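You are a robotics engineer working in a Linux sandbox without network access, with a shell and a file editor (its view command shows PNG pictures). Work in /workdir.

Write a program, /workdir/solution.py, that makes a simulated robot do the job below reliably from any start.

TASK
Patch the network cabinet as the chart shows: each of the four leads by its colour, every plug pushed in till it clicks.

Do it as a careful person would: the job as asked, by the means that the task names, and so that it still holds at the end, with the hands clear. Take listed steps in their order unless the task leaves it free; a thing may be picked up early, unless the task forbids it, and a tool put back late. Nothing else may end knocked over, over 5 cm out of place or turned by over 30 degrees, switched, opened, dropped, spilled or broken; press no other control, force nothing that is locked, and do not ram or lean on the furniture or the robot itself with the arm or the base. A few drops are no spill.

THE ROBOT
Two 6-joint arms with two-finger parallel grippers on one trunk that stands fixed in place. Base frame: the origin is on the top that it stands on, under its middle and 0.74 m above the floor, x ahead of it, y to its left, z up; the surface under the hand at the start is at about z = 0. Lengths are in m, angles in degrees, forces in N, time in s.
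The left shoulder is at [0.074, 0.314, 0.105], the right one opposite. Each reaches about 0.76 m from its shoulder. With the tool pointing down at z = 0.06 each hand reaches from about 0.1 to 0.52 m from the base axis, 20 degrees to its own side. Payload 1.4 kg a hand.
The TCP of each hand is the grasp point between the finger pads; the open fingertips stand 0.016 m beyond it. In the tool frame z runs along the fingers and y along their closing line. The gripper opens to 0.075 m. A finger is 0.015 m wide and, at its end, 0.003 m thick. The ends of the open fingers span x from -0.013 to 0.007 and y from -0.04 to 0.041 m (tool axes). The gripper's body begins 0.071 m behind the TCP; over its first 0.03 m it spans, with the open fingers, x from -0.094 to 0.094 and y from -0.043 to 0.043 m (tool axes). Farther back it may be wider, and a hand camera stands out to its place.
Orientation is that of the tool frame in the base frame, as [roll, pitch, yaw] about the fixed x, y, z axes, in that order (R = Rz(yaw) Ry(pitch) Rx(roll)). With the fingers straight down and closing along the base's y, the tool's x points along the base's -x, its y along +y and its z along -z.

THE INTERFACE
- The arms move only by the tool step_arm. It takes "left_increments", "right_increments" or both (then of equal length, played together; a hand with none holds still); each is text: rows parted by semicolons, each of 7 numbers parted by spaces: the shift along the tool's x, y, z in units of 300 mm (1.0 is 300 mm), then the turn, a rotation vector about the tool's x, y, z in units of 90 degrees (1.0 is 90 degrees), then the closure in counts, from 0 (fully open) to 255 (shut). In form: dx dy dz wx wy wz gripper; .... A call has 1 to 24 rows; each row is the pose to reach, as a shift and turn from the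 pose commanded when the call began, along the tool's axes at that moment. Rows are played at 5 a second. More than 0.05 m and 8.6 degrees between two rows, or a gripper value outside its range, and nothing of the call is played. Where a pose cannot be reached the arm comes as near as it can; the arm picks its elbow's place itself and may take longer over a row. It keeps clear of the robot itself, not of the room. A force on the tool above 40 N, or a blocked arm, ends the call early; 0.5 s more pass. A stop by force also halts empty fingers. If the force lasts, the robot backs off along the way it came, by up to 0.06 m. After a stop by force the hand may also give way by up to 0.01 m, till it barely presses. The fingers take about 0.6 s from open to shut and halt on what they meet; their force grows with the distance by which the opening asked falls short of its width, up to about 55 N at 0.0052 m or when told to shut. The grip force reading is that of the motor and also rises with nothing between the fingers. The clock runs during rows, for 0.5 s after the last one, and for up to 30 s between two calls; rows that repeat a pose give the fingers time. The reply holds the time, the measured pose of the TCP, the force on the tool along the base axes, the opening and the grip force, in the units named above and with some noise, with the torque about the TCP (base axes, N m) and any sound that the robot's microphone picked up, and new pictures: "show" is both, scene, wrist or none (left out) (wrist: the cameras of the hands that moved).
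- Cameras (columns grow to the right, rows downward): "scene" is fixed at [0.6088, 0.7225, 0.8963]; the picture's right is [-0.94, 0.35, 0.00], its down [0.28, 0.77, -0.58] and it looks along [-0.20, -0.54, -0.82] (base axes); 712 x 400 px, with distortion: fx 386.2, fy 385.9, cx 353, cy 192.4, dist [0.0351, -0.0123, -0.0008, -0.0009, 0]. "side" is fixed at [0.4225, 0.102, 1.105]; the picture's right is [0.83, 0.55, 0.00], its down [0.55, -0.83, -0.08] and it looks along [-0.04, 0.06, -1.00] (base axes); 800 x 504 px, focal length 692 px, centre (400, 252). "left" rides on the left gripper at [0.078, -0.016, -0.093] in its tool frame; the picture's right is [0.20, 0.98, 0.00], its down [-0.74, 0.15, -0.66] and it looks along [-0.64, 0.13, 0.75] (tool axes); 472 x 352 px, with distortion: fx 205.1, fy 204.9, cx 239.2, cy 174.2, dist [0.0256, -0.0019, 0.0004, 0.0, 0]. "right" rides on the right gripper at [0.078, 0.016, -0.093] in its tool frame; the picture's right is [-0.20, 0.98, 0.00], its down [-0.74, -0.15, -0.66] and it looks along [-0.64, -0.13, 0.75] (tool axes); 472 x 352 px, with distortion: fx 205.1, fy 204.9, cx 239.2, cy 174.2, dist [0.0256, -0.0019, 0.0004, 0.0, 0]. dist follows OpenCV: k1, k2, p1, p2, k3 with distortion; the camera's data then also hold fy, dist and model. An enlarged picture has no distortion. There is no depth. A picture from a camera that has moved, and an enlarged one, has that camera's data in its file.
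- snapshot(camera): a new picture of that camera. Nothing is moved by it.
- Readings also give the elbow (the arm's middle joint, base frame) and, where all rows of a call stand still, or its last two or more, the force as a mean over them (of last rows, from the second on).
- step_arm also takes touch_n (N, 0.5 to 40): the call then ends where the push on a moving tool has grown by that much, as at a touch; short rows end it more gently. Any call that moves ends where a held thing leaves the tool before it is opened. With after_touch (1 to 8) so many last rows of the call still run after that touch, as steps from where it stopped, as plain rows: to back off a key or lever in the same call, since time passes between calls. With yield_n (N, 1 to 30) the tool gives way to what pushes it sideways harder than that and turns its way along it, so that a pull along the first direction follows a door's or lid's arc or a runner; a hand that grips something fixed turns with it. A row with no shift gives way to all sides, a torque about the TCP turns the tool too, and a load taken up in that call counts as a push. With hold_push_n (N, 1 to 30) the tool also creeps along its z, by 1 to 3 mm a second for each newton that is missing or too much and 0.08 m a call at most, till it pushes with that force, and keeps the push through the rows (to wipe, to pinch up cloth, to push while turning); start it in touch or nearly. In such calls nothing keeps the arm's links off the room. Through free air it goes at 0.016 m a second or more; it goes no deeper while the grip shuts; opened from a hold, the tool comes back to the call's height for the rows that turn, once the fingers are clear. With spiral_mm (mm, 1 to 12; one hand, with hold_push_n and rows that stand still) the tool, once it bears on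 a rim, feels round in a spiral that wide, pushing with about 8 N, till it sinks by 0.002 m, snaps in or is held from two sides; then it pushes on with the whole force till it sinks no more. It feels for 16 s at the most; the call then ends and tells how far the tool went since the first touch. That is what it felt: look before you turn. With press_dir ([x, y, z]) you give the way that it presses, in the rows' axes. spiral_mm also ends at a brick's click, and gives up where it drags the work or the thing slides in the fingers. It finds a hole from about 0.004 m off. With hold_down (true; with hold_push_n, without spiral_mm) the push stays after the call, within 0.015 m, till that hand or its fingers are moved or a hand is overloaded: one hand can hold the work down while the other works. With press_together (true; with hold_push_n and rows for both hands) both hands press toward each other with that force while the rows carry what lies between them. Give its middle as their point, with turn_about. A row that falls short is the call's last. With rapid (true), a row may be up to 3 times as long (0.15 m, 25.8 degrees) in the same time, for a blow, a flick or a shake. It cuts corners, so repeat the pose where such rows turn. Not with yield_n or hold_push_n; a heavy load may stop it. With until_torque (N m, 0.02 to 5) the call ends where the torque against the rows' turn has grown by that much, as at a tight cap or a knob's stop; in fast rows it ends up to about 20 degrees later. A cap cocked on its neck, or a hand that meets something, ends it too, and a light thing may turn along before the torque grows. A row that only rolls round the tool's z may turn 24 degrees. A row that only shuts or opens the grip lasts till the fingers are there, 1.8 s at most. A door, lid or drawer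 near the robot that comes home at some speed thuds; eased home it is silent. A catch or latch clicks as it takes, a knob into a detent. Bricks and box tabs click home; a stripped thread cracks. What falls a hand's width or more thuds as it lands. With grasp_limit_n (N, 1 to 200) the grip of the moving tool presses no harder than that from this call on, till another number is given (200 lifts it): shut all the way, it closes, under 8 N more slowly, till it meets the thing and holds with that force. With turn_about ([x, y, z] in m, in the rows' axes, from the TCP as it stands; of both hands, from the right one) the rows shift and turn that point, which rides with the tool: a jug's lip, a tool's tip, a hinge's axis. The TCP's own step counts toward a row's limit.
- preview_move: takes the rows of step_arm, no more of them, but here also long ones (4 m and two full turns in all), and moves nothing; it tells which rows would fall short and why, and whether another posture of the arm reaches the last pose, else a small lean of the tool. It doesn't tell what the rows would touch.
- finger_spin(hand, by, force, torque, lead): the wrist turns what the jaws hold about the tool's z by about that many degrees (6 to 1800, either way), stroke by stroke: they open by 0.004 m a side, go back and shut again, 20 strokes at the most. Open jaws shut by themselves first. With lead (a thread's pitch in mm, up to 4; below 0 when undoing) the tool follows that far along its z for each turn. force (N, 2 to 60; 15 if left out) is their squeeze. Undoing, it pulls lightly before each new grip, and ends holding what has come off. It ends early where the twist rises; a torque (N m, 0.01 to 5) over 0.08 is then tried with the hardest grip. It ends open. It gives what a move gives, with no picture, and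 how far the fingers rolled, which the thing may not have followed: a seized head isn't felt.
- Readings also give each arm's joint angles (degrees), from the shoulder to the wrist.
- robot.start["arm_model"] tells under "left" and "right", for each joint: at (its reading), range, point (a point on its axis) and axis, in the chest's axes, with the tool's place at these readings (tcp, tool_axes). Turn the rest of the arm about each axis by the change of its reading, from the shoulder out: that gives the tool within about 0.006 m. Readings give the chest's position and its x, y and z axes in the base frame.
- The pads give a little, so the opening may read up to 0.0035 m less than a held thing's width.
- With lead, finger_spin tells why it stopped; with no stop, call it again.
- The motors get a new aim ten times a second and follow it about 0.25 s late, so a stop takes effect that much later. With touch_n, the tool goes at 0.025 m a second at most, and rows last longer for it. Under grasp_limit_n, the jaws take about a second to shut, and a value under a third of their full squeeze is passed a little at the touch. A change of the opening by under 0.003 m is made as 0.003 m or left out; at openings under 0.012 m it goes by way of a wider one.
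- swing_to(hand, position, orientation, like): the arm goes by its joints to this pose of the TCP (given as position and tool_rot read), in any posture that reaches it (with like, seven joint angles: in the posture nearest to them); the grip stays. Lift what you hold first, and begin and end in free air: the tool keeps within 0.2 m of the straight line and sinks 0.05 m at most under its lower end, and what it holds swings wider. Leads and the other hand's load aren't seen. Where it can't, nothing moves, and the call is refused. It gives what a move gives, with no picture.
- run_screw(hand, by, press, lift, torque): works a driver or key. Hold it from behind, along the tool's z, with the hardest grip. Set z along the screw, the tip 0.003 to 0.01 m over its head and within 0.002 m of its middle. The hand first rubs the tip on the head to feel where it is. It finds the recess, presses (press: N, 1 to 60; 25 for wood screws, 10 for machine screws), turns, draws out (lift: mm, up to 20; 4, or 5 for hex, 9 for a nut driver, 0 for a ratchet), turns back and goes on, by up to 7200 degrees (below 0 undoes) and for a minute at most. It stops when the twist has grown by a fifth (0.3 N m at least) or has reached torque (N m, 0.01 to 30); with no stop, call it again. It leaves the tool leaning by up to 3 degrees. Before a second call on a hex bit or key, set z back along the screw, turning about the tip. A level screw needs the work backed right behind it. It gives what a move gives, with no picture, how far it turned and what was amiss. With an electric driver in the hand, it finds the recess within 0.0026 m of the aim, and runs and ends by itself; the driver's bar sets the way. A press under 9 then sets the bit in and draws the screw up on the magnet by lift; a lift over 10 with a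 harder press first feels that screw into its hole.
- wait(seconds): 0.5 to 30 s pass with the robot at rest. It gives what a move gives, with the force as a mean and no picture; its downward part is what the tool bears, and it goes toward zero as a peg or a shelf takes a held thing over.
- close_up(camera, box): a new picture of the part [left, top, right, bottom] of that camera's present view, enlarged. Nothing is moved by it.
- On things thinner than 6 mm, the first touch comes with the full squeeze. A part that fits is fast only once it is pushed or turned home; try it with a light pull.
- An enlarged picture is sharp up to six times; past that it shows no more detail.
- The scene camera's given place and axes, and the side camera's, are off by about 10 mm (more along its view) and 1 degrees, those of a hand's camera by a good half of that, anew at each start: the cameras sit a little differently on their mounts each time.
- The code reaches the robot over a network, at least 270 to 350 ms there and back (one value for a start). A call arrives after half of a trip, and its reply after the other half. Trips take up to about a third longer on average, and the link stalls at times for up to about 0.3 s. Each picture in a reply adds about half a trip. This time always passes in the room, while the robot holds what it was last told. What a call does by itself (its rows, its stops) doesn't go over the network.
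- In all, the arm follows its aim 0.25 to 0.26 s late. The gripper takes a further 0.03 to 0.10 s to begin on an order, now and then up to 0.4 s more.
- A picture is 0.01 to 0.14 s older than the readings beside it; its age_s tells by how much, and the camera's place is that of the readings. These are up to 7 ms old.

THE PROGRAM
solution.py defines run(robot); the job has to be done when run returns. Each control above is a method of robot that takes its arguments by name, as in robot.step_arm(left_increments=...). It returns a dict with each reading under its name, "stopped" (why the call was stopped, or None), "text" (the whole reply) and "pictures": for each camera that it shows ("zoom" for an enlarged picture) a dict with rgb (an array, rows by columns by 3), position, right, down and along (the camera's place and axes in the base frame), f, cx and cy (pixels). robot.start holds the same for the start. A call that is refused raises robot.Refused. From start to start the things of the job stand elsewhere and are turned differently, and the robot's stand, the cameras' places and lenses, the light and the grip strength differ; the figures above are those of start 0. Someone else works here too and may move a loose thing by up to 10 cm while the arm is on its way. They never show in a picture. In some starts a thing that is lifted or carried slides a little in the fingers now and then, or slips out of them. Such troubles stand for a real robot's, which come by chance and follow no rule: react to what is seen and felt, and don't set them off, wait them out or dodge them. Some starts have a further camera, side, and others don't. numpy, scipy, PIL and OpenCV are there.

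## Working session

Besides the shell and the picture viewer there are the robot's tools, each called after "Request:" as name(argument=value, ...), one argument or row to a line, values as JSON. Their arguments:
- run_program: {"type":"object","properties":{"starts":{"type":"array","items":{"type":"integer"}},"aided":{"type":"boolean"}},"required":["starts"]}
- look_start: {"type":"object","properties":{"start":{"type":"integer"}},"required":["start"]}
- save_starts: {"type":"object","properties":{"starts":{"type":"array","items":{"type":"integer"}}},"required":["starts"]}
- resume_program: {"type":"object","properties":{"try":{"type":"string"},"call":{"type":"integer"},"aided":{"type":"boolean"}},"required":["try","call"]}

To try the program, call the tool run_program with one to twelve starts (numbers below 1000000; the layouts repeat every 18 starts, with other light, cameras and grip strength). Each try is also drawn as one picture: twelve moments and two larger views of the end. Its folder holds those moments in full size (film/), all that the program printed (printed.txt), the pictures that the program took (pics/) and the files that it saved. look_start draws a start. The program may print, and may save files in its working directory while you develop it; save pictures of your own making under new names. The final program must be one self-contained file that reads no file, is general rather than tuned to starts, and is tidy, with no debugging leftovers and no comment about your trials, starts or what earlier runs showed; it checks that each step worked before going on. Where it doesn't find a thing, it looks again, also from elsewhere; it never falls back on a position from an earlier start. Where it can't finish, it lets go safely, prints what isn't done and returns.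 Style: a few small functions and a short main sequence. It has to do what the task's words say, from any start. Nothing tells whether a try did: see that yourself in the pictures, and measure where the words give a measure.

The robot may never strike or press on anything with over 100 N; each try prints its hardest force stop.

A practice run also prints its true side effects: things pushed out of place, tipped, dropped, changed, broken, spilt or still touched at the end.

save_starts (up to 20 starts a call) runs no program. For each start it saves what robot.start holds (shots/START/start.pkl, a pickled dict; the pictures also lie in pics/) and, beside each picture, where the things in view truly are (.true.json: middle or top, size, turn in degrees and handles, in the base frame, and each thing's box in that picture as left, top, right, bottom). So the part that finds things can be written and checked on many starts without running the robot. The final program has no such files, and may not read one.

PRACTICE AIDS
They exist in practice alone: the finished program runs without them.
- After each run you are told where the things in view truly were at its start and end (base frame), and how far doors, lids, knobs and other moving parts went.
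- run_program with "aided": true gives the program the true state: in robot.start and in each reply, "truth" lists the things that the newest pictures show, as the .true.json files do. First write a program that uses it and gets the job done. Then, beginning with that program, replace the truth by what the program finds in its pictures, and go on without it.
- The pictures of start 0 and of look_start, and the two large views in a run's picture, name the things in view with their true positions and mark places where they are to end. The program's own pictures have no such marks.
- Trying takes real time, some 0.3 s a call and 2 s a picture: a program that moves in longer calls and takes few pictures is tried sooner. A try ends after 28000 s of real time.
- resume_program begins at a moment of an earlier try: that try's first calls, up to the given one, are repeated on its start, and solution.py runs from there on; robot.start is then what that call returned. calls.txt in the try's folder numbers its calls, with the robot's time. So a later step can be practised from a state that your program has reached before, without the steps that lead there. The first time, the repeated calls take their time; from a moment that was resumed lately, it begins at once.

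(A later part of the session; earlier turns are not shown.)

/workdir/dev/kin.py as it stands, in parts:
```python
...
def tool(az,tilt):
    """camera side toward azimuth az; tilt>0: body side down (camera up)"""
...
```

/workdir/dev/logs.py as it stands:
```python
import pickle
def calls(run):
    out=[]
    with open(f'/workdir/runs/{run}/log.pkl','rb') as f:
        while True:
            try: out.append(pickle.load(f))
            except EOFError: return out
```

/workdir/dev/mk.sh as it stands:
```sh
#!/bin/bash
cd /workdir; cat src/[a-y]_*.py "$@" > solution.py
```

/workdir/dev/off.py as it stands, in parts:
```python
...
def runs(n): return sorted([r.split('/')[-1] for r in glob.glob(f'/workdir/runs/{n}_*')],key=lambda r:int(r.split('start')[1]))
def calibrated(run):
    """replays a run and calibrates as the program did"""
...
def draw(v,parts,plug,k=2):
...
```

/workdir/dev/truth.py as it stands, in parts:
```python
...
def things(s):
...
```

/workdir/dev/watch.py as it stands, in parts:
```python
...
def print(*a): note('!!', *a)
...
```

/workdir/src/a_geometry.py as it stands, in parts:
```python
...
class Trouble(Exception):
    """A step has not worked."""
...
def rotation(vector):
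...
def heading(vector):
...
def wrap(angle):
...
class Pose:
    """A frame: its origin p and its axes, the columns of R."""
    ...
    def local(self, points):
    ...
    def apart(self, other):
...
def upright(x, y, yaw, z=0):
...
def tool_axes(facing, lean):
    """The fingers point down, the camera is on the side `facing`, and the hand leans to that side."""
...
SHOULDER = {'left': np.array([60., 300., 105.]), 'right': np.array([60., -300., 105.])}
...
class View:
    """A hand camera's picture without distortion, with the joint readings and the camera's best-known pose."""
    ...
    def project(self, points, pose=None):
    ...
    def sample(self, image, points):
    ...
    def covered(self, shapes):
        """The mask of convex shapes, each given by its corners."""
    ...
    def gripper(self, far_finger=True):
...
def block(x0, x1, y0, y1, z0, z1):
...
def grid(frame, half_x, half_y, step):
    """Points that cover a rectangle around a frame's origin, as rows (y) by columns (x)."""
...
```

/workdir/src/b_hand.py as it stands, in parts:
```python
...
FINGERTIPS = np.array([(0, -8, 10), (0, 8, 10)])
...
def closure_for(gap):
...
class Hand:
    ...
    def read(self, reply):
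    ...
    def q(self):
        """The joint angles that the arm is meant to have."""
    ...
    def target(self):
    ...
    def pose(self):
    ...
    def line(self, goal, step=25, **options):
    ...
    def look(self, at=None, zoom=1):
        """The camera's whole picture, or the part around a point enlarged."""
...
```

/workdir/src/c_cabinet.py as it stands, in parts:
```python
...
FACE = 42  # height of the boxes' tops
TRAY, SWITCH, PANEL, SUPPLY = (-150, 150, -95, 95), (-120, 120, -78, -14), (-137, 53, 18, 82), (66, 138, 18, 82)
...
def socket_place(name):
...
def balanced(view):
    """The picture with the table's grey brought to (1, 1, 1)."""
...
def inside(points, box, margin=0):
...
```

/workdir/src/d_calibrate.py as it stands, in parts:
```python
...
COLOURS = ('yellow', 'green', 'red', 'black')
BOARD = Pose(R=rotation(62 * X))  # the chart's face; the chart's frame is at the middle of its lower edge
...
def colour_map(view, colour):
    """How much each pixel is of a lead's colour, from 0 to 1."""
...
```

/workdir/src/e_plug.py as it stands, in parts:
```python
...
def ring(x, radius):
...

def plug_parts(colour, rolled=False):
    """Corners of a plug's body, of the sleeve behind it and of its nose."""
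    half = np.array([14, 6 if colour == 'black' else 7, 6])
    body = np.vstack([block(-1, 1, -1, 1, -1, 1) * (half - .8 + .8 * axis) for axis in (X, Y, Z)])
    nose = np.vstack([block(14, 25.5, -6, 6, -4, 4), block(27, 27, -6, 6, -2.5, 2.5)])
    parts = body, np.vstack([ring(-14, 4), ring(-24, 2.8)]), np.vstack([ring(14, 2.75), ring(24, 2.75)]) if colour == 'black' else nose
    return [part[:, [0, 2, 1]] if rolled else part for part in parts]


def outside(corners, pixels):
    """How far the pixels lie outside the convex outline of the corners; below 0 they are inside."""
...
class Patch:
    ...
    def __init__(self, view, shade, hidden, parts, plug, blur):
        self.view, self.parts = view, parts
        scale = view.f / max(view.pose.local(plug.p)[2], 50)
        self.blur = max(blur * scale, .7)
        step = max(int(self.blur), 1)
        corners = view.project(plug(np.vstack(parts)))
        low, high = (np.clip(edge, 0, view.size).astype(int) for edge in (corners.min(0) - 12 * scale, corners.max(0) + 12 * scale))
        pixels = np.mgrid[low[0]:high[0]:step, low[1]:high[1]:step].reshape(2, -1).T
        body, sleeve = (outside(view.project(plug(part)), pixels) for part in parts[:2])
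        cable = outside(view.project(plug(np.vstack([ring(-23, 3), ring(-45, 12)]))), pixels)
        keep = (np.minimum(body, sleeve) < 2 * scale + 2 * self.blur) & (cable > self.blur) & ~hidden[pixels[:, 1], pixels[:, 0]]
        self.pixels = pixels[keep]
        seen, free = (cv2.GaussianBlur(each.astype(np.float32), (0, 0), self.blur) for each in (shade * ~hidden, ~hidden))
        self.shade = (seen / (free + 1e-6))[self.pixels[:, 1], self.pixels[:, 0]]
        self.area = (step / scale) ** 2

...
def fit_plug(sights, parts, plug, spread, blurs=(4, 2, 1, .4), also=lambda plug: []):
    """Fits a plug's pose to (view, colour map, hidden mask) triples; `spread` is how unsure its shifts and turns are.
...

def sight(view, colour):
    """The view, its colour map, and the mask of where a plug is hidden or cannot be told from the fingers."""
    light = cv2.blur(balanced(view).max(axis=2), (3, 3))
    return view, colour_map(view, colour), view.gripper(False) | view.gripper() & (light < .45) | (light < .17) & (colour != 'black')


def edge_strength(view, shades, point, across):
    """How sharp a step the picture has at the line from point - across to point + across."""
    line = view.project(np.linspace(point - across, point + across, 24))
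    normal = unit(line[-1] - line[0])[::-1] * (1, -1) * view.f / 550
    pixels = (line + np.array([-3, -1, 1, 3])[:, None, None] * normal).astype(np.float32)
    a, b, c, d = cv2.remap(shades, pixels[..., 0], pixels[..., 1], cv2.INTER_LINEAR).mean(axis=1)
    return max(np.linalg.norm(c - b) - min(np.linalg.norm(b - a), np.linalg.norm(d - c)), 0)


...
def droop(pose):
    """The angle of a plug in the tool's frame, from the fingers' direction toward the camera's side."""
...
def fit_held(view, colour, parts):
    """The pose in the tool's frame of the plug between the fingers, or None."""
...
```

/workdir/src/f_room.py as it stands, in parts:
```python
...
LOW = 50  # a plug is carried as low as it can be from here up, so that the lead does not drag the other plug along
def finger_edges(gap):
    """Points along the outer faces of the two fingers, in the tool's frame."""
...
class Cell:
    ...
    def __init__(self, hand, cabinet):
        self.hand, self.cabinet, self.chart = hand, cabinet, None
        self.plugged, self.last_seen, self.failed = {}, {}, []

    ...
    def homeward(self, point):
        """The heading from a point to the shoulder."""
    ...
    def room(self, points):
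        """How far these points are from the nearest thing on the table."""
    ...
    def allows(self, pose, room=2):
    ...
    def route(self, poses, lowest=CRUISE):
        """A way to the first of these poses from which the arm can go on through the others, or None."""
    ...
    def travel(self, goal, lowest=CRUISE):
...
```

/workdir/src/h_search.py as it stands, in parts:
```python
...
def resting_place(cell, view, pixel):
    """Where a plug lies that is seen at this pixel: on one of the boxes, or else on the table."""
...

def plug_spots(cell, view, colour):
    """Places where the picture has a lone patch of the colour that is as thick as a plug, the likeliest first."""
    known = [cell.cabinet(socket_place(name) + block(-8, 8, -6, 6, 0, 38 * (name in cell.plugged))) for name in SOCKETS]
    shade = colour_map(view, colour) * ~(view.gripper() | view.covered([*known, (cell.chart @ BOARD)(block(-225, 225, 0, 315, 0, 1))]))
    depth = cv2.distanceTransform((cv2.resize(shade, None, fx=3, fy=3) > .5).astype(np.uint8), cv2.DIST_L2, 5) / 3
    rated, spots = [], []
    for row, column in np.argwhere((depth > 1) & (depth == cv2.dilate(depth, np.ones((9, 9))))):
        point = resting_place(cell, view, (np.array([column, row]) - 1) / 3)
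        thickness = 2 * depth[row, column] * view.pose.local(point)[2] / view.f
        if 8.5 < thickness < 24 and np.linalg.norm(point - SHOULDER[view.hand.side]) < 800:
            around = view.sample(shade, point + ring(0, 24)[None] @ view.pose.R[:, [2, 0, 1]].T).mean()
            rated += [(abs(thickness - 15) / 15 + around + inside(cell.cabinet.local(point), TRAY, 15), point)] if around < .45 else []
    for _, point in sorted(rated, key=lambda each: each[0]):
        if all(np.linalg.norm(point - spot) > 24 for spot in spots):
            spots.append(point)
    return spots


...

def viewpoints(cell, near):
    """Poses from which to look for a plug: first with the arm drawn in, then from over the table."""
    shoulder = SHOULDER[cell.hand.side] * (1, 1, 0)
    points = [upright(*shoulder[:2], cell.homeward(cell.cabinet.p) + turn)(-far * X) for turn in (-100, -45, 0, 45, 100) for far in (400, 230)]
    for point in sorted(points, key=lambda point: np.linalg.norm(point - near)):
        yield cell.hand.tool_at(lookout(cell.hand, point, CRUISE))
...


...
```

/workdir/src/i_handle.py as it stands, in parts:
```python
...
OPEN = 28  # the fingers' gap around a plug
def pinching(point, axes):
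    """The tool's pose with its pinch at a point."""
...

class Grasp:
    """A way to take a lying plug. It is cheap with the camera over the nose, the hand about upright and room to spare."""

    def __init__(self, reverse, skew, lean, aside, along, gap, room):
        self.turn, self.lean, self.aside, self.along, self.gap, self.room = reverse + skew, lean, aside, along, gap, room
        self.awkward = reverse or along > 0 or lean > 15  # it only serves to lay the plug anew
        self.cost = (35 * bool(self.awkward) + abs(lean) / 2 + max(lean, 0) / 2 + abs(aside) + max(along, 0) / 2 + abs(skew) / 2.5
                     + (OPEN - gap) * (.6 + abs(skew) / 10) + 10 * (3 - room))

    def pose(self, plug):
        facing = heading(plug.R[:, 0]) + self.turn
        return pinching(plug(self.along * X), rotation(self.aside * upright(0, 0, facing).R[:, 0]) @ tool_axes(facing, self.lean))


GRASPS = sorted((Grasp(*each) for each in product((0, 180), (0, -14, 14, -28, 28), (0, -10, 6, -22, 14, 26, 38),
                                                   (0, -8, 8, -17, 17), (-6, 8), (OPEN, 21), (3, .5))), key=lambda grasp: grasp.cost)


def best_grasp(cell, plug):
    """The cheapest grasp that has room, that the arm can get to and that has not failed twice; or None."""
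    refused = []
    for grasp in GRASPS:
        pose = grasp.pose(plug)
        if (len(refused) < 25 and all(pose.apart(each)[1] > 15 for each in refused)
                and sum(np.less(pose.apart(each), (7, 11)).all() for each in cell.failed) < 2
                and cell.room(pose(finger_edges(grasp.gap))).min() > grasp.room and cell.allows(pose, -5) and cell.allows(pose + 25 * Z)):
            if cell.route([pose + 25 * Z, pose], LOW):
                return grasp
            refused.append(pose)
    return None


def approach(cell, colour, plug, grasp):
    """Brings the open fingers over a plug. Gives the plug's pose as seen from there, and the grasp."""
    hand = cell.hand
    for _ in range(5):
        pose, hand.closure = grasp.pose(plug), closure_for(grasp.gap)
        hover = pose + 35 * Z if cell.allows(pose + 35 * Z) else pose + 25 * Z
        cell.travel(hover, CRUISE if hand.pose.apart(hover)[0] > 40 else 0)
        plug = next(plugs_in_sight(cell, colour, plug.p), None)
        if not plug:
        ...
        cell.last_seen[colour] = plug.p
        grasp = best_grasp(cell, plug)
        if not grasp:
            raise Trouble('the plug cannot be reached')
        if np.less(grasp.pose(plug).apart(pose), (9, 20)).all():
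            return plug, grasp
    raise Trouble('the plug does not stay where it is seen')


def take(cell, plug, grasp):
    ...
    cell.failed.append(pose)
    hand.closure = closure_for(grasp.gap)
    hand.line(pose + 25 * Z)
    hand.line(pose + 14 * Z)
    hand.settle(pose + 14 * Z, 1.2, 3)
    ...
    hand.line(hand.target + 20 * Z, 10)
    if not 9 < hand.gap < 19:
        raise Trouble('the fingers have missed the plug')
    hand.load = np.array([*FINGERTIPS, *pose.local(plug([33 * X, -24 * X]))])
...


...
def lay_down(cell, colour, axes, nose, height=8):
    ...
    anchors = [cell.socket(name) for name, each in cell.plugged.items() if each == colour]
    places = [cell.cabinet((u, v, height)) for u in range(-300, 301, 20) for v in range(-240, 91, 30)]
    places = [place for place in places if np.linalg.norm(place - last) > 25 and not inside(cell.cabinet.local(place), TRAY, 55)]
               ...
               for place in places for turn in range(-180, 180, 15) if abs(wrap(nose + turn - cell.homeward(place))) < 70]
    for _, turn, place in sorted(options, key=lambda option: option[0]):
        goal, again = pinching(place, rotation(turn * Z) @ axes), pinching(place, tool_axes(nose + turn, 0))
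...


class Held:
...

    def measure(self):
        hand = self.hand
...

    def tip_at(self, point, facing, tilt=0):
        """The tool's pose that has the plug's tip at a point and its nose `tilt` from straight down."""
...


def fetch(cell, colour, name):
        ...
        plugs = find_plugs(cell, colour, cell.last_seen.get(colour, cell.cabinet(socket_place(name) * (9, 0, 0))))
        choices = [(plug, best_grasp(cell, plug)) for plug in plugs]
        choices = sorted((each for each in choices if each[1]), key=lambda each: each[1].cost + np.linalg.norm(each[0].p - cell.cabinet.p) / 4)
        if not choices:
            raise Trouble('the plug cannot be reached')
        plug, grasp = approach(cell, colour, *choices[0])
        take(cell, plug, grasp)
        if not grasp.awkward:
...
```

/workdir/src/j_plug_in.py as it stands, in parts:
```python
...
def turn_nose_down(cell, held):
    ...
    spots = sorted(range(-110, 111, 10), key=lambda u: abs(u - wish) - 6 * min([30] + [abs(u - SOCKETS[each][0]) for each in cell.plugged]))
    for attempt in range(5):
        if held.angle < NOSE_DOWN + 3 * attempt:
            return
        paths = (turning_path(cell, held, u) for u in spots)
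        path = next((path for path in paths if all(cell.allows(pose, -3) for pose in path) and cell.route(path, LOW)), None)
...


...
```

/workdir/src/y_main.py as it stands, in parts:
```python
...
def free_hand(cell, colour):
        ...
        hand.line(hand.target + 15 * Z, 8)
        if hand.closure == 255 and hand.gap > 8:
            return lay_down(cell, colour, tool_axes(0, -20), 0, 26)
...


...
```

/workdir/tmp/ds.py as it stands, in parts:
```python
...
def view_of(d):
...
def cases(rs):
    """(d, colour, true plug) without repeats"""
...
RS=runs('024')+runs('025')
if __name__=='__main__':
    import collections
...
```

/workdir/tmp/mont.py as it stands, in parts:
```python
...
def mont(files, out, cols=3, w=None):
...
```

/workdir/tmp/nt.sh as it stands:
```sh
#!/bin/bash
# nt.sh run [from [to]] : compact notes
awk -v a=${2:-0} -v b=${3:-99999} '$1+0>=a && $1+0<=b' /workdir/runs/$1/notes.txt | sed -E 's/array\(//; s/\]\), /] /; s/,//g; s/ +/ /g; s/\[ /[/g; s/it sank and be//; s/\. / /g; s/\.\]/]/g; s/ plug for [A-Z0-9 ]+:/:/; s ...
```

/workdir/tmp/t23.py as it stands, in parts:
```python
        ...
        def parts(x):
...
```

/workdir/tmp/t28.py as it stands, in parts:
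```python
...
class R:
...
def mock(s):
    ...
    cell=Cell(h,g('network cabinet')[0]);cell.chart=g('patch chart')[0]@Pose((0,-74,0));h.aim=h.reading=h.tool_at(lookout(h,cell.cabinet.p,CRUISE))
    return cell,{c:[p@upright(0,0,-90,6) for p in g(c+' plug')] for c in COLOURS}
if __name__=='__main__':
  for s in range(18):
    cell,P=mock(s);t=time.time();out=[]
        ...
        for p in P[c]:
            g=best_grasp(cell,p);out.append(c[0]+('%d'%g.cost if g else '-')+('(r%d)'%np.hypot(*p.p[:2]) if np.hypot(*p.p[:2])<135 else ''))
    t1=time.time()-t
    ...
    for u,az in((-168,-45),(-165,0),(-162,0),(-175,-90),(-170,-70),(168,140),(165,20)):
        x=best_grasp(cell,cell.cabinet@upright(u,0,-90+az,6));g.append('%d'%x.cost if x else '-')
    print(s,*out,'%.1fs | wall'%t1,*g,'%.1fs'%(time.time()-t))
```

View /workdir/tmp/m.png

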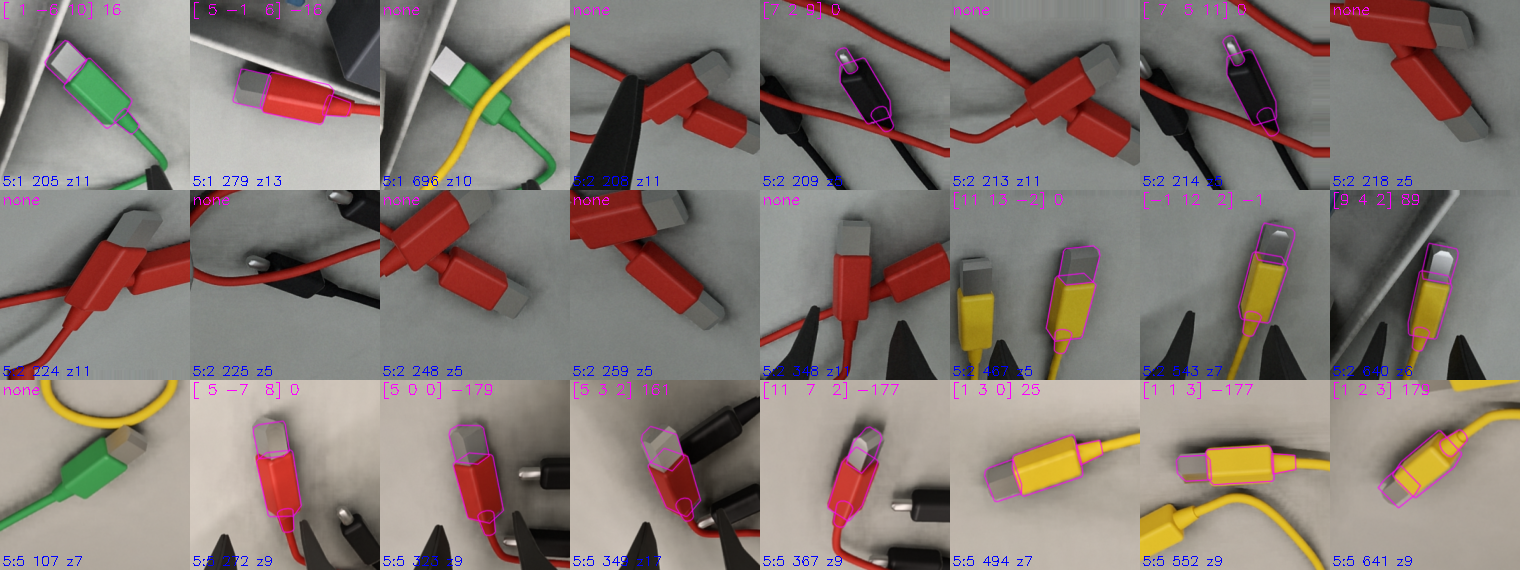

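```bash
cd /workdir && cat > tmp/t33.py <<'E'
exec(open('/workdir/dev/off.py').read())
ims=[]
for run,i in (('025_start5',970),('025_start2',762)):
    L,h,V,cab,T=calibrated(run);v=[v for v in V if v.index<=i and v.f>400][-1];print(v.index,v.gap,v.f)
    _,s,hid=sight(v,'black');ims+=[(255*(v.rgb[...,::-1]/255)**.6).astype(np.uint8),np.dstack([s*255,s*255,hid*160]).astype(np.uint8)]
mont(ims,'/workdir/tmp/m.png',4,360)
E
python3 tmp/t33.py
```

```text
970 11.0 655.5
762 10.9 655.5
```

View /workdir/tmp/m.png

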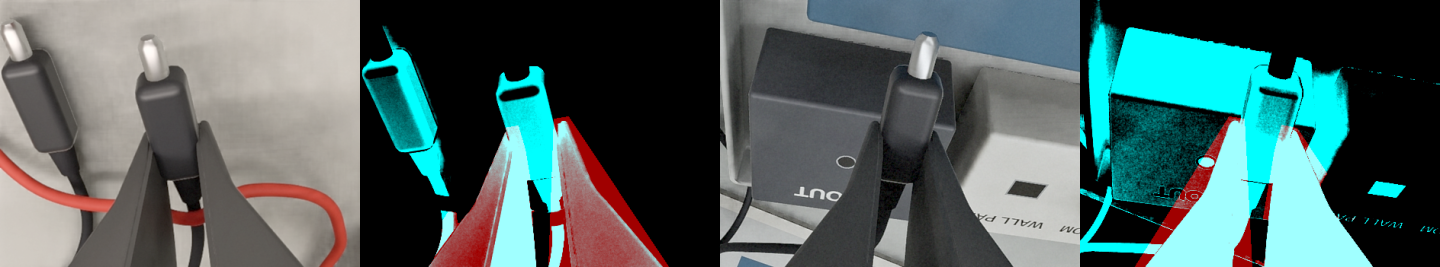

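```bash
cd /workdir && python3 - <<'E'
p='src/e_plug.py';s=open(p).read()
s=s.replace("""    half = np.array([14, 6 if colour == 'black' else 7, 6])
    body = np.vstack([block(-1, 1, -1, 1, -1, 1) * (half - .8 + .8 * axis) for axis in (X, Y, Z)])
""","""    half, bevel = ((14, 6, 6), 1.4) if colour == 'black' else ((14, 7, 6), .8)
    body = np.vstack([block(-1, 1, -1, 1, -1, 1) * (half + bevel * (axis - 1)) for axis in (X, Y, Z)])
""")
s=s.replace("""def plug_parts(colour""","""CABLE = np.vstack([ring(-23, 3), ring(-45, 12)])  # where the cable may run


def plug_parts(colour""")
s=s.replace("plug(np.vstack([ring(-23, 3), ring(-45, 12)]))","plug(CABLE)")
a=s.index("def sight(");b=s.index("def edge_strength")
s=s[:a]+'''def grown(mask, radius):
    return cv2.distanceTransform((~mask).astype(np.uint8), cv2.DIST_L2, 3) <= radius


def sight(view, colour):
    """The view, its colour map, and the mask of where a plug is hidden by the fingers or by other leads."""
    light, shade = cv2.blur(balanced(view).max(axis=2), (3, 3)), colour_map(view, colour)
    others = np.max([colour_map(view, each) for each in COLOURS if each not in (colour, 'black')], axis=0) > .6
    if colour == 'black':
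        gloss = 13 if view.f > 300 else 3
        shade = cv2.morphologyEx(cv2.blur(shade, (3, 3)), cv2.MORPH_CLOSE, cv2.getStructuringElement(cv2.MORPH_ELLIPSE, (gloss, gloss)))
    dark = view.gripper() & (light < .45) | (light < .17) & (colour != 'black')
    return view, shade, view.gripper(False) | dark | grown(others & (shade < .5), 1 + view.f // 300)


'''+s[b:]
open(p,'w').write(s)

p='src/h_search.py';s=open(p).read()
a=s.index("def plug_spots(");b=s.index("def viewpoints")
s=s[:a]+'''def table_sight(cell, view, colour):
    """The colour map of a view, and the mask of where a free plug would be hidden or could not be told from known things."""
    _, shade, hidden = sight(view, colour)
    hidden |= view.covered([(cell.chart @ BOARD)(block(-225, 225, 0, 315, 0, 1)),
                            *(cell.cabinet(socket_place(name) + block(-8, 8, -7, 7, 0, 38)) for name in cell.plugged)])
    if colour == 'black':
        top, whole = (view.covered([cell.cabinet(block(*SUPPLY, low, FACE))]) for low in (FACE, 0))
        hidden |= grown(whole & ~top, view.f / 150)
    return shade, hidden


def plug_spots(cell, view, colour):
    """Places where the picture has a patch of the colour that is as thick as a plug or two, the likeliest first."""
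    shade, hidden = table_sight(cell, view, colour)
    shade = shade * ~hidden
    depth = cv2.distanceTransform((cv2.resize(shade, None, fx=3, fy=3) > .5).astype(np.uint8), cv2.DIST_L2, 5) / 3
    rated = []
    for row, column in np.argwhere((depth > 1) & (depth == cv2.dilate(depth, np.ones((9, 9))))):
        point = resting_place(cell, view, (np.array([column, row]) - 1) / 3)
        thickness = 2 * depth[row, column] * view.pose.local(point)[2] / view.f
        if 8 < thickness < 32 and np.linalg.norm(point - SHOULDER[view.hand.side]) < 800:
            around = view.sample(shade, point + ring(0, 26)[None] @ view.pose.R[:, [2, 0, 1]].T).mean()
            doubt = max(15 - thickness, 0) / 10 + around + inside(cell.cabinet.local(point), TRAY)
            rated += [(doubt, point)] if around < .45 else []
    return [point for _, point in sorted(rated, key=lambda each: each[0])]


def outline_matches(view, votes, parts, spot):
    """Poses near a spot at which a level plug's outline parts the pixels that vote for its colour from those against."""
    scale = view.f / view.pose.local(spot)[2]
    steps = np.mgrid[-64:65, -64:65][::-1].transpose(1, 2, 0)
    pixels = (view.project(spot) + scale * steps).astype(np.float32)
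    votes = cv2.remap(cv2.GaussianBlur(votes, (0, 0), scale / 2), pixels[..., 0], pixels[..., 1], cv2.INTER_LINEAR)
    yaws, scores = range(0, 360, 10), []
    for yaw in yaws:
        plug = upright(*spot[:2], yaw, spot[2])
        body, sleeve, nose, cable = (outside(view.project(plug(part)), pixels[32:-32, 32:-32].reshape(-1, 2)) / scale for part in (*parts, CABLE))
        solid = (np.minimum(body, sleeve) < 0) & ((nose > 0) | (plug.local(view.pose.p)[0] < 14))
        weights = np.where(solid, 1, -1 * ((np.minimum(body, sleeve) < 3) & (cable > 0) | (nose < 0)))
        scores.append(cv2.matchTemplate(votes, weights.reshape(65, 65).astype(np.float32), cv2.TM_CCORR) / abs(weights).sum())
    best = np.max(scores, axis=0)
    for row, column in np.argwhere((best > .42) & (best == cv2.dilate(best, np.ones((17, 17))))):
        if 0 < row < 64 and 0 < column < 64:
            yield best[row, column], pixels[32 + row, 32 + column], yaws[np.argmax(scores, axis=0)[row, column]]


def lying_plugs(cell, view, colour, spot):
    """The plugs of a colour that a close view shows around a spot."""
    shade, hidden = table_sight(cell, view, colour)
    scale, plugs = view.f / view.pose.local(spot)[2], []
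    matches = outline_matches(view, ((2 * shade - 1) * ~hidden).astype(np.float32), plug_parts(colour), spot)
    for score, pixel, yaw in sorted(matches, key=lambda match: -match[0])[:4]:
        place = resting_place(cell, view, pixel)
        plug = upright(*place[:2], yaw, place[2])
        for blur, near in ((1.5, 4), (.5, 2)):
            own = view.covered([plug(part) for part in (*plug_parts(colour), CABLE)])
            neighbours = grown((shade > .5) & ~grown(own, near * scale), (near + .5) * scale)
            plug, wrong, area = min((fit_plug([(view, shade, hidden | neighbours)], plug_parts(colour, rolled), plug, (8, 8, 3, 12, 8, 15), (blur,),
                                              lambda plug: [min(plug.p[2] - 5, 0)]) for rolled in (False, True)[:1 + (colour != 'black')]),
                                    key=lambda fit: (fit[1] + 1) / (fit[2] + 1))
        if DEBUG is not None: DEBUG.append((score, wrong, area, plug))
        if area > 300 and wrong < .04 * area and all(np.linalg.norm(plug.p - each.p) > 11 for each in plugs):
            plugs.append(plug)
    return plugs
DEBUG = None


def plugs_in_sight(cell, colour, near=None):
    """The free plugs of a colour that the camera sees from here, one by one; with `near`, the nearest first."""
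    hand, searched, found = cell.hand, [], []
    view = hand.look()
    spots = plug_spots(cell, view, colour)
    for spot in spots if near is None else sorted([near + 10 * X, *spots], key=lambda spot: np.linalg.norm(spot - near)):
        if len(searched) < 5 and all(np.linalg.norm(spot - each) > 20 for each in searched):
            searched.append(spot)
            plugs = lying_plugs(cell, hand.look(spot, np.clip(np.linalg.norm(spot - view.pose.p) / 70, 2.4, 6)), colour, spot)
            for plug in sorted(plugs, key=lambda plug: np.linalg.norm(plug.p - (spot if near is None else near))):
                if all(np.linalg.norm(plug.p - each) > 11 for each in found):
                    found.append(plug.p)
                    yield plug


'''+s[b:]
open(p,'w').write(s)
E
cat > tmp/t32.py <<'E'
exec(open('/workdir/tmp/ds.py').read())
import time
if len(sys.argv)>1: RS=sum((runs(r) for r in sys.argv[1:]),[])
rng=np.random.default_rng(0);bad=[];n=0;t0=time.time();E=[];good=[];false=[]
for d,c,p,yaw,tilt in cases(RS):
    v,cell=view_of(d);n+=1;DEBUG=[]
    spot=resting_place(cell,v,v.project(p+rng.normal(0,4,3)*(1,1,0)))
    F=lying_plugs(cell,v,c,spot);sc=v.f/v.pose.local(p)[2]
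    off=lambda f,p:np.linalg.norm(v.project(f.p)-v.project(p))/sc
    f=min(F,key=lambda f:off(f,p)) if F else None
    for s_,w,a_,g in DEBUG:
        t=min(off(g,q[1]) for q in d['plugs'] if q[0]==c)
        (good if t<15 else false).append((s_,w/(a_+1),a_))
        if t>=15 and any(g is x for x in F): bad.append((d,c,g.p,g,'FALSE %.2f %.3f %d'%(s_,w/a_,a_)))
    if f and off(f,p)<15:
        a=abs(wrap(heading(f.R[:,0])-yaw));E.append([*(f.local(p)-(1.5*(c!='black'),0,0)),f.p[2]-p[2],min(a,abs(a-90),180-a),c=='black'])
    else:
        g=min(DEBUG,key=lambda x:off(x[3],p)) if DEBUG else None
        bad.append((d,c,p,g and g[3],'%.2f %.3f %d'%(g[0],g[1]/(g[2]+1),g[2]) if g else 'none'))
E=np.array(E);np.set_printoptions(precision=2)
print(n,len(bad),'time',(time.time()-t0)/n,np.median(np.abs(E),0),'z',[np.percentile(E[E[:,5]==b,3],(10,50,90)) for b in (0,1) if (E[:,5]==b).any()]);print('good',np.percentile(good,(3,10,50,90,97),axis=0).T,'false',np.array(false)[:12].T)
ims=[]
for d,c,p,f,t in bad[::(len(bad)+23)//24]:
    v,cell=view_of(d);im=draw(v,plug_parts(c),f,1) if f else v.rgb[...,::-1].copy();r=int(42*v.f/v.pose.local(p)[2]);im=cv2.getRectSubPix(im,(2*r,2*r),tuple(map(float,v.project(p))));im=cv2.resize(im,(190,190),interpolation=cv2.INTER_AREA)
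    cv2.putText(im,t,(2,14),0,.5,(255,0,255),1);cv2.putText(im,'%s %d z%d'%(d['run'][2:].replace('_start',':'),d['i'],p[2]),(2,185),0,.45,(255,0,0),1);ims.append(im)
mont(ims,'/workdir/tmp/m.png',8,190)
E
python3 tmp/t32.py
```

```text
Counter({('025_start5', 'yellow'): 19, ('025_start5', 'red'): 18, ('025_start2', 'red'): 17, ('025_start1', 'red'): 11, ('025_start1', 'yellow'): 9, ('025_start2', 'yellow'): 9, ('025_start1', 'green'): 8, ('025_start2', 'black'): 8, ('025_start5', 'black'): 7, ('025_start13', 'red'): 7, ('025_start13', 'green'): 4, ('025_start2', 'green'): 3, ('025_start5', 'green'): 3, ('025_start13', 'yellow'): 3})
126 3 time 0.3983160768236433 [1.36 1.6  1.48 1.12 1.25 0.  ] z [array([-4.04, -1.09, -0.09]), array([-1.25, -1.02,  4.19])]
good [[  0.55   0.67   0.8    0.89   0.9 ]
 [  0.     0.     0.     0.02   0.03]
 [514.35 632.69 784.98 906.26 962.79]] false [[  0.83   0.57]
 [  0.     0.1 ]
 [768.43 812.72]]
```

View /workdir/tmp/m.png

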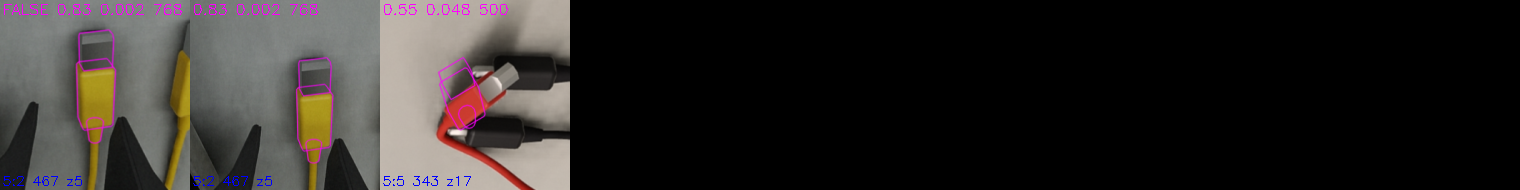

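```bash
cd /workdir && sed -i "s/^if __name__=='__main__':/if sys.argv[0].endswith('ds.py'):/" tmp/ds.py && python3 - <<'E'
p='src/h_search.py';s=open(p).read()
s=s.replace("""    view = hand.look()
    spots = plug_spots(cell, view, colour)
""","""    cell.view = view = hand.look()
    spots = plug_spots(cell, view, colour)
""")
s=s.replace('''def viewpoints(''','''def litter(cell, own=None):
    """A function that tells what part of some points lay under leads, other than the plug `own`, at the last look."""
    view = cell.view
    mask = np.max([colour_map(view, colour) for colour in COLOURS], axis=0) * ~view.gripper()
    if own:
        mask *= ~grown(view.covered([own(part) for part in (*plug_parts('red'), ring(-32, 4))]), 2)
    return lambda points: view.sample(mask, points).mean()


def viewpoints(''')
open(p,'w').write(s)
p='src/f_room.py';s=open(p).read()
s=s.replace("self.hand, self.cabinet, self.chart = hand, cabinet, None","self.hand, self.cabinet, self.chart, self.view = hand, cabinet, None, None")
open(p,'w').write(s)

p='src/i_handle.py';s=open(p).read()
a=s.index("class Grasp:");b=s.index("def approach(")
s=s[:a]+'''class Grasp:
    """A way to take a lying plug. It is cheap with the camera over the nose, the hand about upright and room to spare."""

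    def __init__(self, reverse, skew, lean, aside, hold, room):
        self.turn, self.lean, self.aside, (self.along, self.gap, cost), self.room = reverse + skew, lean, aside, hold, room
        self.awkward = reverse or self.along != HOLDS[0][0] or lean > 15  # it only serves to lay the plug anew
        self.cost = (cost + 35 * bool(self.awkward) + abs(lean) / 2 + max(lean, 0) / 2 + abs(aside)
                     + abs(skew) * (.4 + (OPEN - self.gap) / 10) + 10 * (3 - room))

    def pose(self, plug):
        facing = heading(plug.R[:, 0]) + self.turn
        return pinching(plug(self.along * X), rotation(self.aside * upright(0, 0, facing).R[:, 0]) @ tool_axes(facing, self.lean))

    def sweep(self, plug):
        """Points that the fingertips come down on and pass over."""
        return grid(Pose(plug(self.along * X), upright(0, 0, heading(plug.R[:, 0]) + self.turn).R), 7, self.gap / 2 + 4, 1)


HOLDS = ((-6, OPEN, 0), (-6, 21, 4), (8, OPEN, 4), (8, 21, 8), (20, 20, 16), (-21, 21, 12), (-21, 14, 20))  # place along the plug, gap, cost
GRASPS = [Grasp(*each) for each in product((0, 180), (0, -14, 14, -28, 28), (0, -10, 6, -22, 14, 26, 38), (0, -8, 8, -17, 17), HOLDS, (3, .5))]


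def best_grasp(cell, plug):
    """The cheapest grasp that has room and that the arm can get to, with its cost; leads in the way and failures make it dearer."""
    covered, refused = litter(cell, plug), []

    def cost(grasp):
        tried = sum(np.exp(-(np.divide(grasp.pose(plug).apart(each), (10, 25)) ** 2).sum()) for each in cell.failed
                    if np.linalg.norm(each.p - plug.p) < 45)
        return grasp.cost + 250 * covered(grasp.sweep(plug)) + 30 * tried

    for grasp in sorted(GRASPS, key=cost):
        pose = grasp.pose(plug)
        if (len(refused) < 20 and all(pose.apart(each)[1] > 15 for each in refused)
                and cell.room(pose(finger_edges(grasp.gap))).min() > grasp.room and cell.allows(pose, -5) and cell.allows(pose + 25 * Z)):
            if cell.route([pose + 25 * Z, pose], LOW):
                return grasp, cost(grasp)
            refused.append(pose)
    return None, np.inf


'''+s[b:]
s=s.replace("""        grasp = best_grasp(cell, plug)
        if not grasp:""","""        grasp, cost = best_grasp(cell, plug)
        if not grasp:""")
s=s.replace("""        if np.less(grasp.pose(plug).apart(pose), (9, 20)).all():
            return plug, grasp
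    raise Trouble('the plug does not stay where it is seen')""","""        if np.less(grasp.pose(plug).apart(pose), (9, 20)).all() or attempt > 1 and np.linalg.norm(plug.p - last) < 6:
            return plug, grasp
    raise Trouble('the plug does not stay where it is seen')""")
s=s.replace("""    for _ in range(5):
        pose, hand.closure = grasp.pose(plug), closure_for(grasp.gap)
        hover = pose + 35 * Z if cell.allows(pose + 35 * Z) else pose + 25 * Z
""","""    for attempt in range(5):
        last, pose, hand.closure = plug.p, grasp.pose(plug), closure_for(grasp.gap)
        hover = pose + 35 * Z if cell.allows(pose + 35 * Z) else pose + 25 * Z
""")
s=s.replace("""    hand.line(pose + 25 * Z)
    hand.line(pose + 14 * Z)""","""    cell.travel(pose + 25 * Z, 0)
    hand.line(pose + 14 * Z)""")
s=s.replace("    if not 9 < hand.gap < 19:\n","    if not 3 < hand.gap < 19:\n")
a=s.index("    places = [cell.cabinet((u, v, height))");b=s.index("    for _, turn, place in sorted(options")
s=s[:a]+'''    places = [cell.cabinet((u, v, 6)) for u in range(-300, 301, 20) for v in range(-240, 91, 30)]
    places = [place for place in places if np.linalg.norm(place - last) > 25 and not inside(cell.cabinet.local(place), TRAY, 55)]
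    covered, options = litter(cell), []
    for place in places:
        cost = (np.linalg.norm(place - last) + 600 * covered(grid(Pose(place), 36, 36, 3))
                + sum(3 * max(np.linalg.norm(place - each) - 200, 0) for each in anchors))
        options += [(cost + .5 * abs(turn), turn, place + (height - 6) * Z) for turn in range(-180, 180, 15)
                    if abs(wrap(nose + turn - cell.homeward(place))) < 70]
'''+s[b:]
a=s.index("    def measure(self):");b=s.index("    def tip_at(")
s=s[:a]+'''    def fit(self):
        hand = self.hand
        behind = resting_place(self.cell, *(lambda view: (view, view.project(view.tool((0, 0, 18)))))(hand.views[-1]))
        return fit_held(hand.look(hand.pose((0, 0, 18)), 3.2), self.colour, self.parts)

    def measure(self):
        """Looks at the plug: here, or else over the bare table. A black one does not show against the cabinet."""
        cell, hand = self.cell, self.hand
        if not 9 < hand.gap < 15.5:
            raise Trouble('the plug is not between the fingers')
        here = hand.target
        elsewhere = (pinching(cell.cabinet((u, v, 75)), here.R) for u in (-250, -200, 200, 250) for v in (20, -60, -140))
        elsewhere = (pose for pose in sorted(elsewhere, key=lambda pose: here.apart(pose)[0])
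                     if hand.target.apart(pose)[0] > 45 and cell.allows(pose, 10) and cell.route([pose], LOW))
        for attempt in range(3):
            camera, middle = (cell.cabinet.local(hand.pose(point)) for point in (hand.mount.p, (0, 0, 22)))
            behind = camera + (middle - camera) * np.outer(camera[2] - (0, FACE), 1 / (camera - middle)[2])
            if self.colour != 'black' or not inside(behind, TRAY, 15).any() or attempt == 2:
                self.pose = fit_held(hand.look(hand.pose((0, 0, 18)), 3.2), self.colour, self.parts)
                if self.pose:
                    self.tip, self.angle = self.pose(self.parts[2][:, 0].max() * X), droop(self.pose)
                    hand.load = np.array([*FINGERTIPS, self.tip, self.pose(-24 * X)])
                    return
            cell.travel(next(elsewhere, here), LOW)
        raise Trouble('the plug does not sit well in the fingers')

'''+s[b:]
a=s.index("    def fit(self):");b=s.index("    def measure(self):");s=s[:a]+s[b:]
s=s.replace("""        choices = [(plug, best_grasp(cell, plug)) for plug in plugs]
        choices = sorted((each for each in choices if each[1]), key=lambda each: each[1].cost + np.linalg.norm(each[0].p - cell.cabinet.p) / 4)
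        if not choices:
            raise Trouble('the plug cannot be reached')
        plug, grasp = approach(cell, colour, *choices[0])
""","""        plug, grasp, _ = min(((plug, *best_grasp(cell, plug)) for plug in plugs),
                             key=lambda each: each[2] + np.linalg.norm(each[0].p - cell.cabinet.p) / 4)
        if not grasp:
            raise Trouble('the plug cannot be reached')
        plug, grasp = approach(cell, colour, plug, grasp)
""")
open(p,'w').write(s)
p='src/y_main.py';s=open(p).read()
s=s.replace("hand.gap > 8","hand.gap > 3")
open(p,'w').write(s)
E
python3 - <<'E'
p='/workdir/tmp/t28.py';s=open(p).read()
s=s.replace("    return cell,{c:","    cell.view=View(h,h.whole)\n    return cell,{c:").replace("g=best_grasp(cell,p);","g=best_grasp(cell,p)[0];").replace("6));g.append","6))[0];g.append").replace("for s in range(18):","for s in (0,7,8,11,13):")
open(p,'w').write(s)
E
python3 tmp/t28.py
```

```text
0 y0 y0 g22 g13 r0 r0(r122) b0 b0 2.6s | wall 39 77 39 35 39 43 44 3.0s
7 y0 y0 g0 g5(r128) r0 r0 b65 b70 3.7s | wall 39 37 33 35 39 43 44 2.7s
8 y13 y0 g28 g17 r0 r0 b0 b4(r93) 2.6s | wall 39 84 39 35 39 43 44 3.1s
11 y0 y0 g17(r104) g0 r0 r0 b0 b8 2.6s | wall 39 37 33 35 39 43 44 2.8s
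13 y0 y0 g0 g0 r0(r124) r36(r83) b0 b0 2.8s | wall 39 37 33 35 39 43 44 2.9s
```

```bash
cd /workdir && cat > dev/x7.py <<'E'
ORDER = ('black',)
E
sed -i 's/^watch(.find_plugs.*//' dev/watch.py; dev/mk.sh dev/hook.py dev/watch.py dev/x7.py; python3 -c "import ast;ast.parse(open('solution.py').read())"
```

```text
(no output)
```

Request:
run_program(
  starts=[0,3,8],
  aided=true,
)

```text
start 0: the program ran to its end; ended at 264 s after 187 calls; force stops 0; side effects: none; picture: runs/029_start0/film.png
truly, at the start (base frame, m): yellow lead middle [0.531, 0.318, 0.003]; yellow plug middle [0.501, 0.425, 0.006], turned -153.0 degrees; yellow plug middle [0.462, 0.405, 0.006], turned -153.0 degrees; green lead middle [0.632, 0.413, 0.003]; green plug middle [0.574, 0.507, 0.006], turned -137.0 degrees; green plug middle [0.542, 0.476, 0.006], turned -137.0 degrees; red lead middle [0.192, 0.008, 0.003]; red plug middle [0.133, 0.101, 0.006], turned -136.0 degrees; red plug middle [0.101, 0.07, 0.006], turned -136.0 degrees; black lead middle [0.257, -0.179, 0.003]; black plug middle [0.167, -0.119, 0.006], turned -112.0 degrees; black plug middle [0.15, -0.16, 0.006], turned -112.0 degrees; patch chart middle [0.591, -0.086, 0.133], turned -137.0 degrees; network cabinet middle [0.381, 0.13, 0.021], turned -139.0 degrees
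truly, at the end (base frame, m): yellow lead middle [0.531, 0.318, 0.003]; yellow plug middle [0.501, 0.425, 0.006], turned -153.0 degrees; yellow plug middle [0.462, 0.405, 0.006], turned -153.0 degrees; green lead middle [0.632, 0.413, 0.003]; green plug middle [0.574, 0.507, 0.006], turned -137.0 degrees; green plug middle [0.542, 0.476, 0.006], turned -137.0 degrees; red lead middle [0.192, 0.008, 0.003]; red plug middle [0.133, 0.101, 0.006], turned -136.0 degrees; red plug middle [0.101, 0.07, 0.006], turned -136.0 degrees; black lead middle [0.118, -0.134, 0.003]; black plug middle [0.146, -0.026, 0.006], turned 174.0 degrees; black plug middle [0.12, -0.033, 0.006], turned 161.0 degrees; network cabinet middle [0.381, 0.13, 0.021], turned -139.0 degrees

start 3: the program ran to its end; ended at 18 s after 11 calls; force stops 0; side effects: none; picture: runs/029_start3/film.png
truly, at the start (base frame, m): yellow lead middle [0.514, 0.333, 0.014]; yellow plug middle [0.475, 0.434, 0.006], turned -149.0 degrees; yellow plug middle [0.437, 0.412, 0.006], turned -149.0 degrees; green lead middle [0.59, 0.28, 0.003]; green plug middle [0.573, 0.389, 0.006], turned -160.0 degrees; green plug middle [0.532, 0.374, 0.006], turned -160.0 degrees; red lead middle [0.245, -0.013, 0.003]; red plug middle [0.165, 0.062, 0.006], turned -122.0 degrees; red plug middle [0.142, 0.025, 0.006], turned -122.0 degrees; black lead middle [0.234, -0.196, 0.003]; black plug middle [0.207, -0.091, 0.006], turned -154.0 degrees; black plug middle [0.167, -0.11, 0.006], turned -154.0 degrees; network cabinet middle [0.4, 0.191, 0.021], turned -135.0 degrees; patch chart middle [0.699, 0.007, 0.133], turned -141.0 degrees
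truly, at the end (base frame, m): yellow lead middle [0.514, 0.333, 0.014]; yellow plug middle [0.475, 0.434, 0.006], turned -149.0 degrees; yellow plug middle [0.437, 0.412, 0.006], turned -149.0 degrees; green lead middle [0.59, 0.28, 0.003]; green plug middle [0.573, 0.389, 0.006], turned -160.0 degrees; green plug middle [0.532, 0.374, 0.006], turned -160.0 degrees; red lead middle [0.245, -0.013, 0.003]; red plug middle [0.165, 0.062, 0.006], turned -122.0 degrees; red plug middle [0.142, 0.025, 0.006], turned -122.0 degrees; black lead middle [0.234, -0.196, 0.003]; black plug middle [0.207, -0.091, 0.006], turned -154.0 degrees; black plug middle [0.167, -0.11, 0.006], turned -154.0 degrees; network cabinet middle [0.4, 0.191, 0.021], turned -135.0 degrees

start 8: the program ran to its end; ended at 17 s after 11 calls; force stops 0; side effects: none; picture: runs/029_start8/film.png
truly, at the start (base frame, m): yellow lead middle [0.602, 0.276, 0.003]; yellow plug middle [0.563, 0.38, 0.006], turned -148.0 degrees; yellow plug middle [0.526, 0.356, 0.006], turned -148.0 degrees; green lead middle [0.635, 0.496, 0.003]; green plug middle [0.544, 0.558, 0.006], turned -113.0 degrees; green plug middle [0.527, 0.517, 0.006], turned -113.0 degrees; red lead middle [0.26, 0.013, 0.003]; red plug middle [0.191, 0.099, 0.006], turned -130.0 degrees; red plug middle [0.163, 0.065, 0.006], turned -130.0 degrees; black lead middle [0.14, 0.0, 0.003]; black plug middle [0.094, 0.098, 0.006], turned -143.0 degrees; black plug middle [0.059, 0.072, 0.006], turned -143.0 degrees; network cabinet middle [0.401, 0.185, 0.021], turned -129.0 degrees; patch chart middle [0.67, 0.078, 0.133], turned -141.0 degrees
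truly, at the end (base frame, m): yellow lead middle [0.602, 0.276, 0.003]; yellow plug middle [0.563, 0.38, 0.006], turned -148.0 degrees; yellow plug middle [0.526, 0.356, 0.006], turned -148.0 degrees; green lead middle [0.635, 0.496, 0.003]; green plug middle [0.544, 0.558, 0.006], turned -113.0 degrees; green plug middle [0.527, 0.517, 0.006], turned -113.0 degrees; red lead middle [0.26, 0.013, 0.003]; red plug middle [0.191, 0.099, 0.006], turned -130.0 degrees; red plug middle [0.163, 0.065, 0.006], turned -130.0 degrees; black lead middle [0.14, 0.0, 0.003]; black plug middle [0.094, 0.098, 0.006], turned -143.0 degrees; black plug middle [0.059, 0.072, 0.006], turned -143.0 degrees; network cabinet middle [0.401, 0.185, 0.021], turned -129.0 degrees
```

```bash
cd /workdir; cat runs/029_start3/notes.txt | tail -4 | cut -c1-160; tmp/nt.sh 029_start0; python3 - <<'E'
import sys;sys.path[:0]=['/workdir/dev']
from logs import calls
for r in ('029_start3','029_start8'):
  L=calls(r)
  for i,(n,k,o) in enumerate(L):
    t=[l for l in o.get('text','').split('\n') if 'reach' in l or 'stop' in l]
    if t: print(i,n,t,o.get('left_joint angles'),o.get('right_joint angles'))
E
```

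```text
  File "solution.py", line 841, in go_by_joints
    raise Trouble('the arm was stopped on its way')
<run_path>.Trouble: the arm was stopped on its way

49 survey left 
49 black DC OUT
73 grasp [326 49 5] az 26 cost 0 | true [325 48 6] 90 27
82 held [1.6 0.6 12.9] 82 | -0+90 err [1 1 -3]
94 held [1.2 0.8 12.8] 89 | 12+84 err [-1 4 -5]
107 held [0.8 0.9 12.9] 90 | 12+86 err [-1 5 -6]
119 held [0.1 1.1 13 ] 95 | 12+91 err [-1 5 -6]
131 held [-0.3 1.2 13.2] 98 | 12+94 err [-2 6 -7]
132 !! black: the plug cannot be turned nose down
139 laid [300 -30 26]
139 => failed t=192
139 black DC OUT
146 !! black: the plug cannot be reached
149 => failed t=211
149 black DC OUT
155 !! black: the plug cannot be reached
158 => failed t=223
158 black POWER
164 !! black: the plug cannot be reached
167 => failed t=235
167 black POWER
173 !! black: the plug cannot be reached
176 => failed t=248
176 black POWER
182 !! black: the plug cannot be reached
185 => failed t=260
187 !! not done: ['LINE IN' 'UPLINK' 'BEDROOM' '1' 'WALL PAD' '2' 'DC OUT' 'POWER']
11 step_arm ['stops so far: 1', 'stopped in row 9 (right hand): the arm was blocked (forearm on something outside); the commanded pose is now the measured one'] [17.9, -24.6, 0.0, 95.9, 86.0, 89.7, -0.3] [-57.9, 2.9, 0.0, 80.6, 87.3, 90.1, -0.3]
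11 step_arm ['stops so far: 1', 'stopped in row 8 (right hand): the arm was blocked; the commanded pose is now the measured one'] [17.5, -24.6, 0.0, 93.4, 86.4, 89.8, -0.2] [-33.9, -7.2, 0.0, 83.6, 86.3, 90.5, -0.2]
```

```bash
cd /workdir && python3 tmp/lg.py 029_start0 83 95 | cut -c1-150; python3 - <<'E'
import sys,glob;sys.path[:0]=['/workdir/dev','/workdir/tmp']
from mont import mont;import cv2
from logs import calls
ims=[cv2.imread(sorted(glob.glob(f'/workdir/runs/{r}/film/*'))[-1]) for r in ('029_start3','029_start8')]
print(sorted(glob.glob('/workdir/runs/029_start3/film/*'))[-3:],ims[0].shape)
mont(ims,'/workdir/tmp/m.png',2,700)
E
```

```text
85 cmd [90.9 22.5 79. ] is [90.5 20.5 77.5] lean 34 F [0. 3. 1.] 11.2/55   
86 cmd [91.3 24.5 80.5] is [91.4 21.8 78.9] lean 35 F [ 1.  0. -1.] 11.2/55   
87 grasp=4 cmd [91.3 24.5 80.5] is [91.4 23.  80.2] lean 35 F [ 0.  0. -1.] 11.9/6   
88 cmd [ 89.8 -13.8  53.3] is [ 91.2 -14.6  53.6] lean 12 F [-0. -3. -1.] 11.9/7   
89 cmd [89.8  2.4 91.3] is [91.2  2.7 90.7] lean 12 F [ 0. -2. -2.] 11.9/6   
90 grasp=50 cmd [89.8  2.4 91.3] is [90.6  2.7 91.4] lean 12 F [ 0. -3. -1.] 11.2/55   
93 cmd [200.   20.   76.4] is [201.1  17.7  76.8] lean 12 F [-1. -5. -2.] 11.2/55   
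['/workdir/runs/029_start3/film/09_17s.png', '/workdir/runs/029_start3/film/10_18s.png', '/workdir/runs/029_start3/film/11_18s.png'] (400, 640, 3)
```

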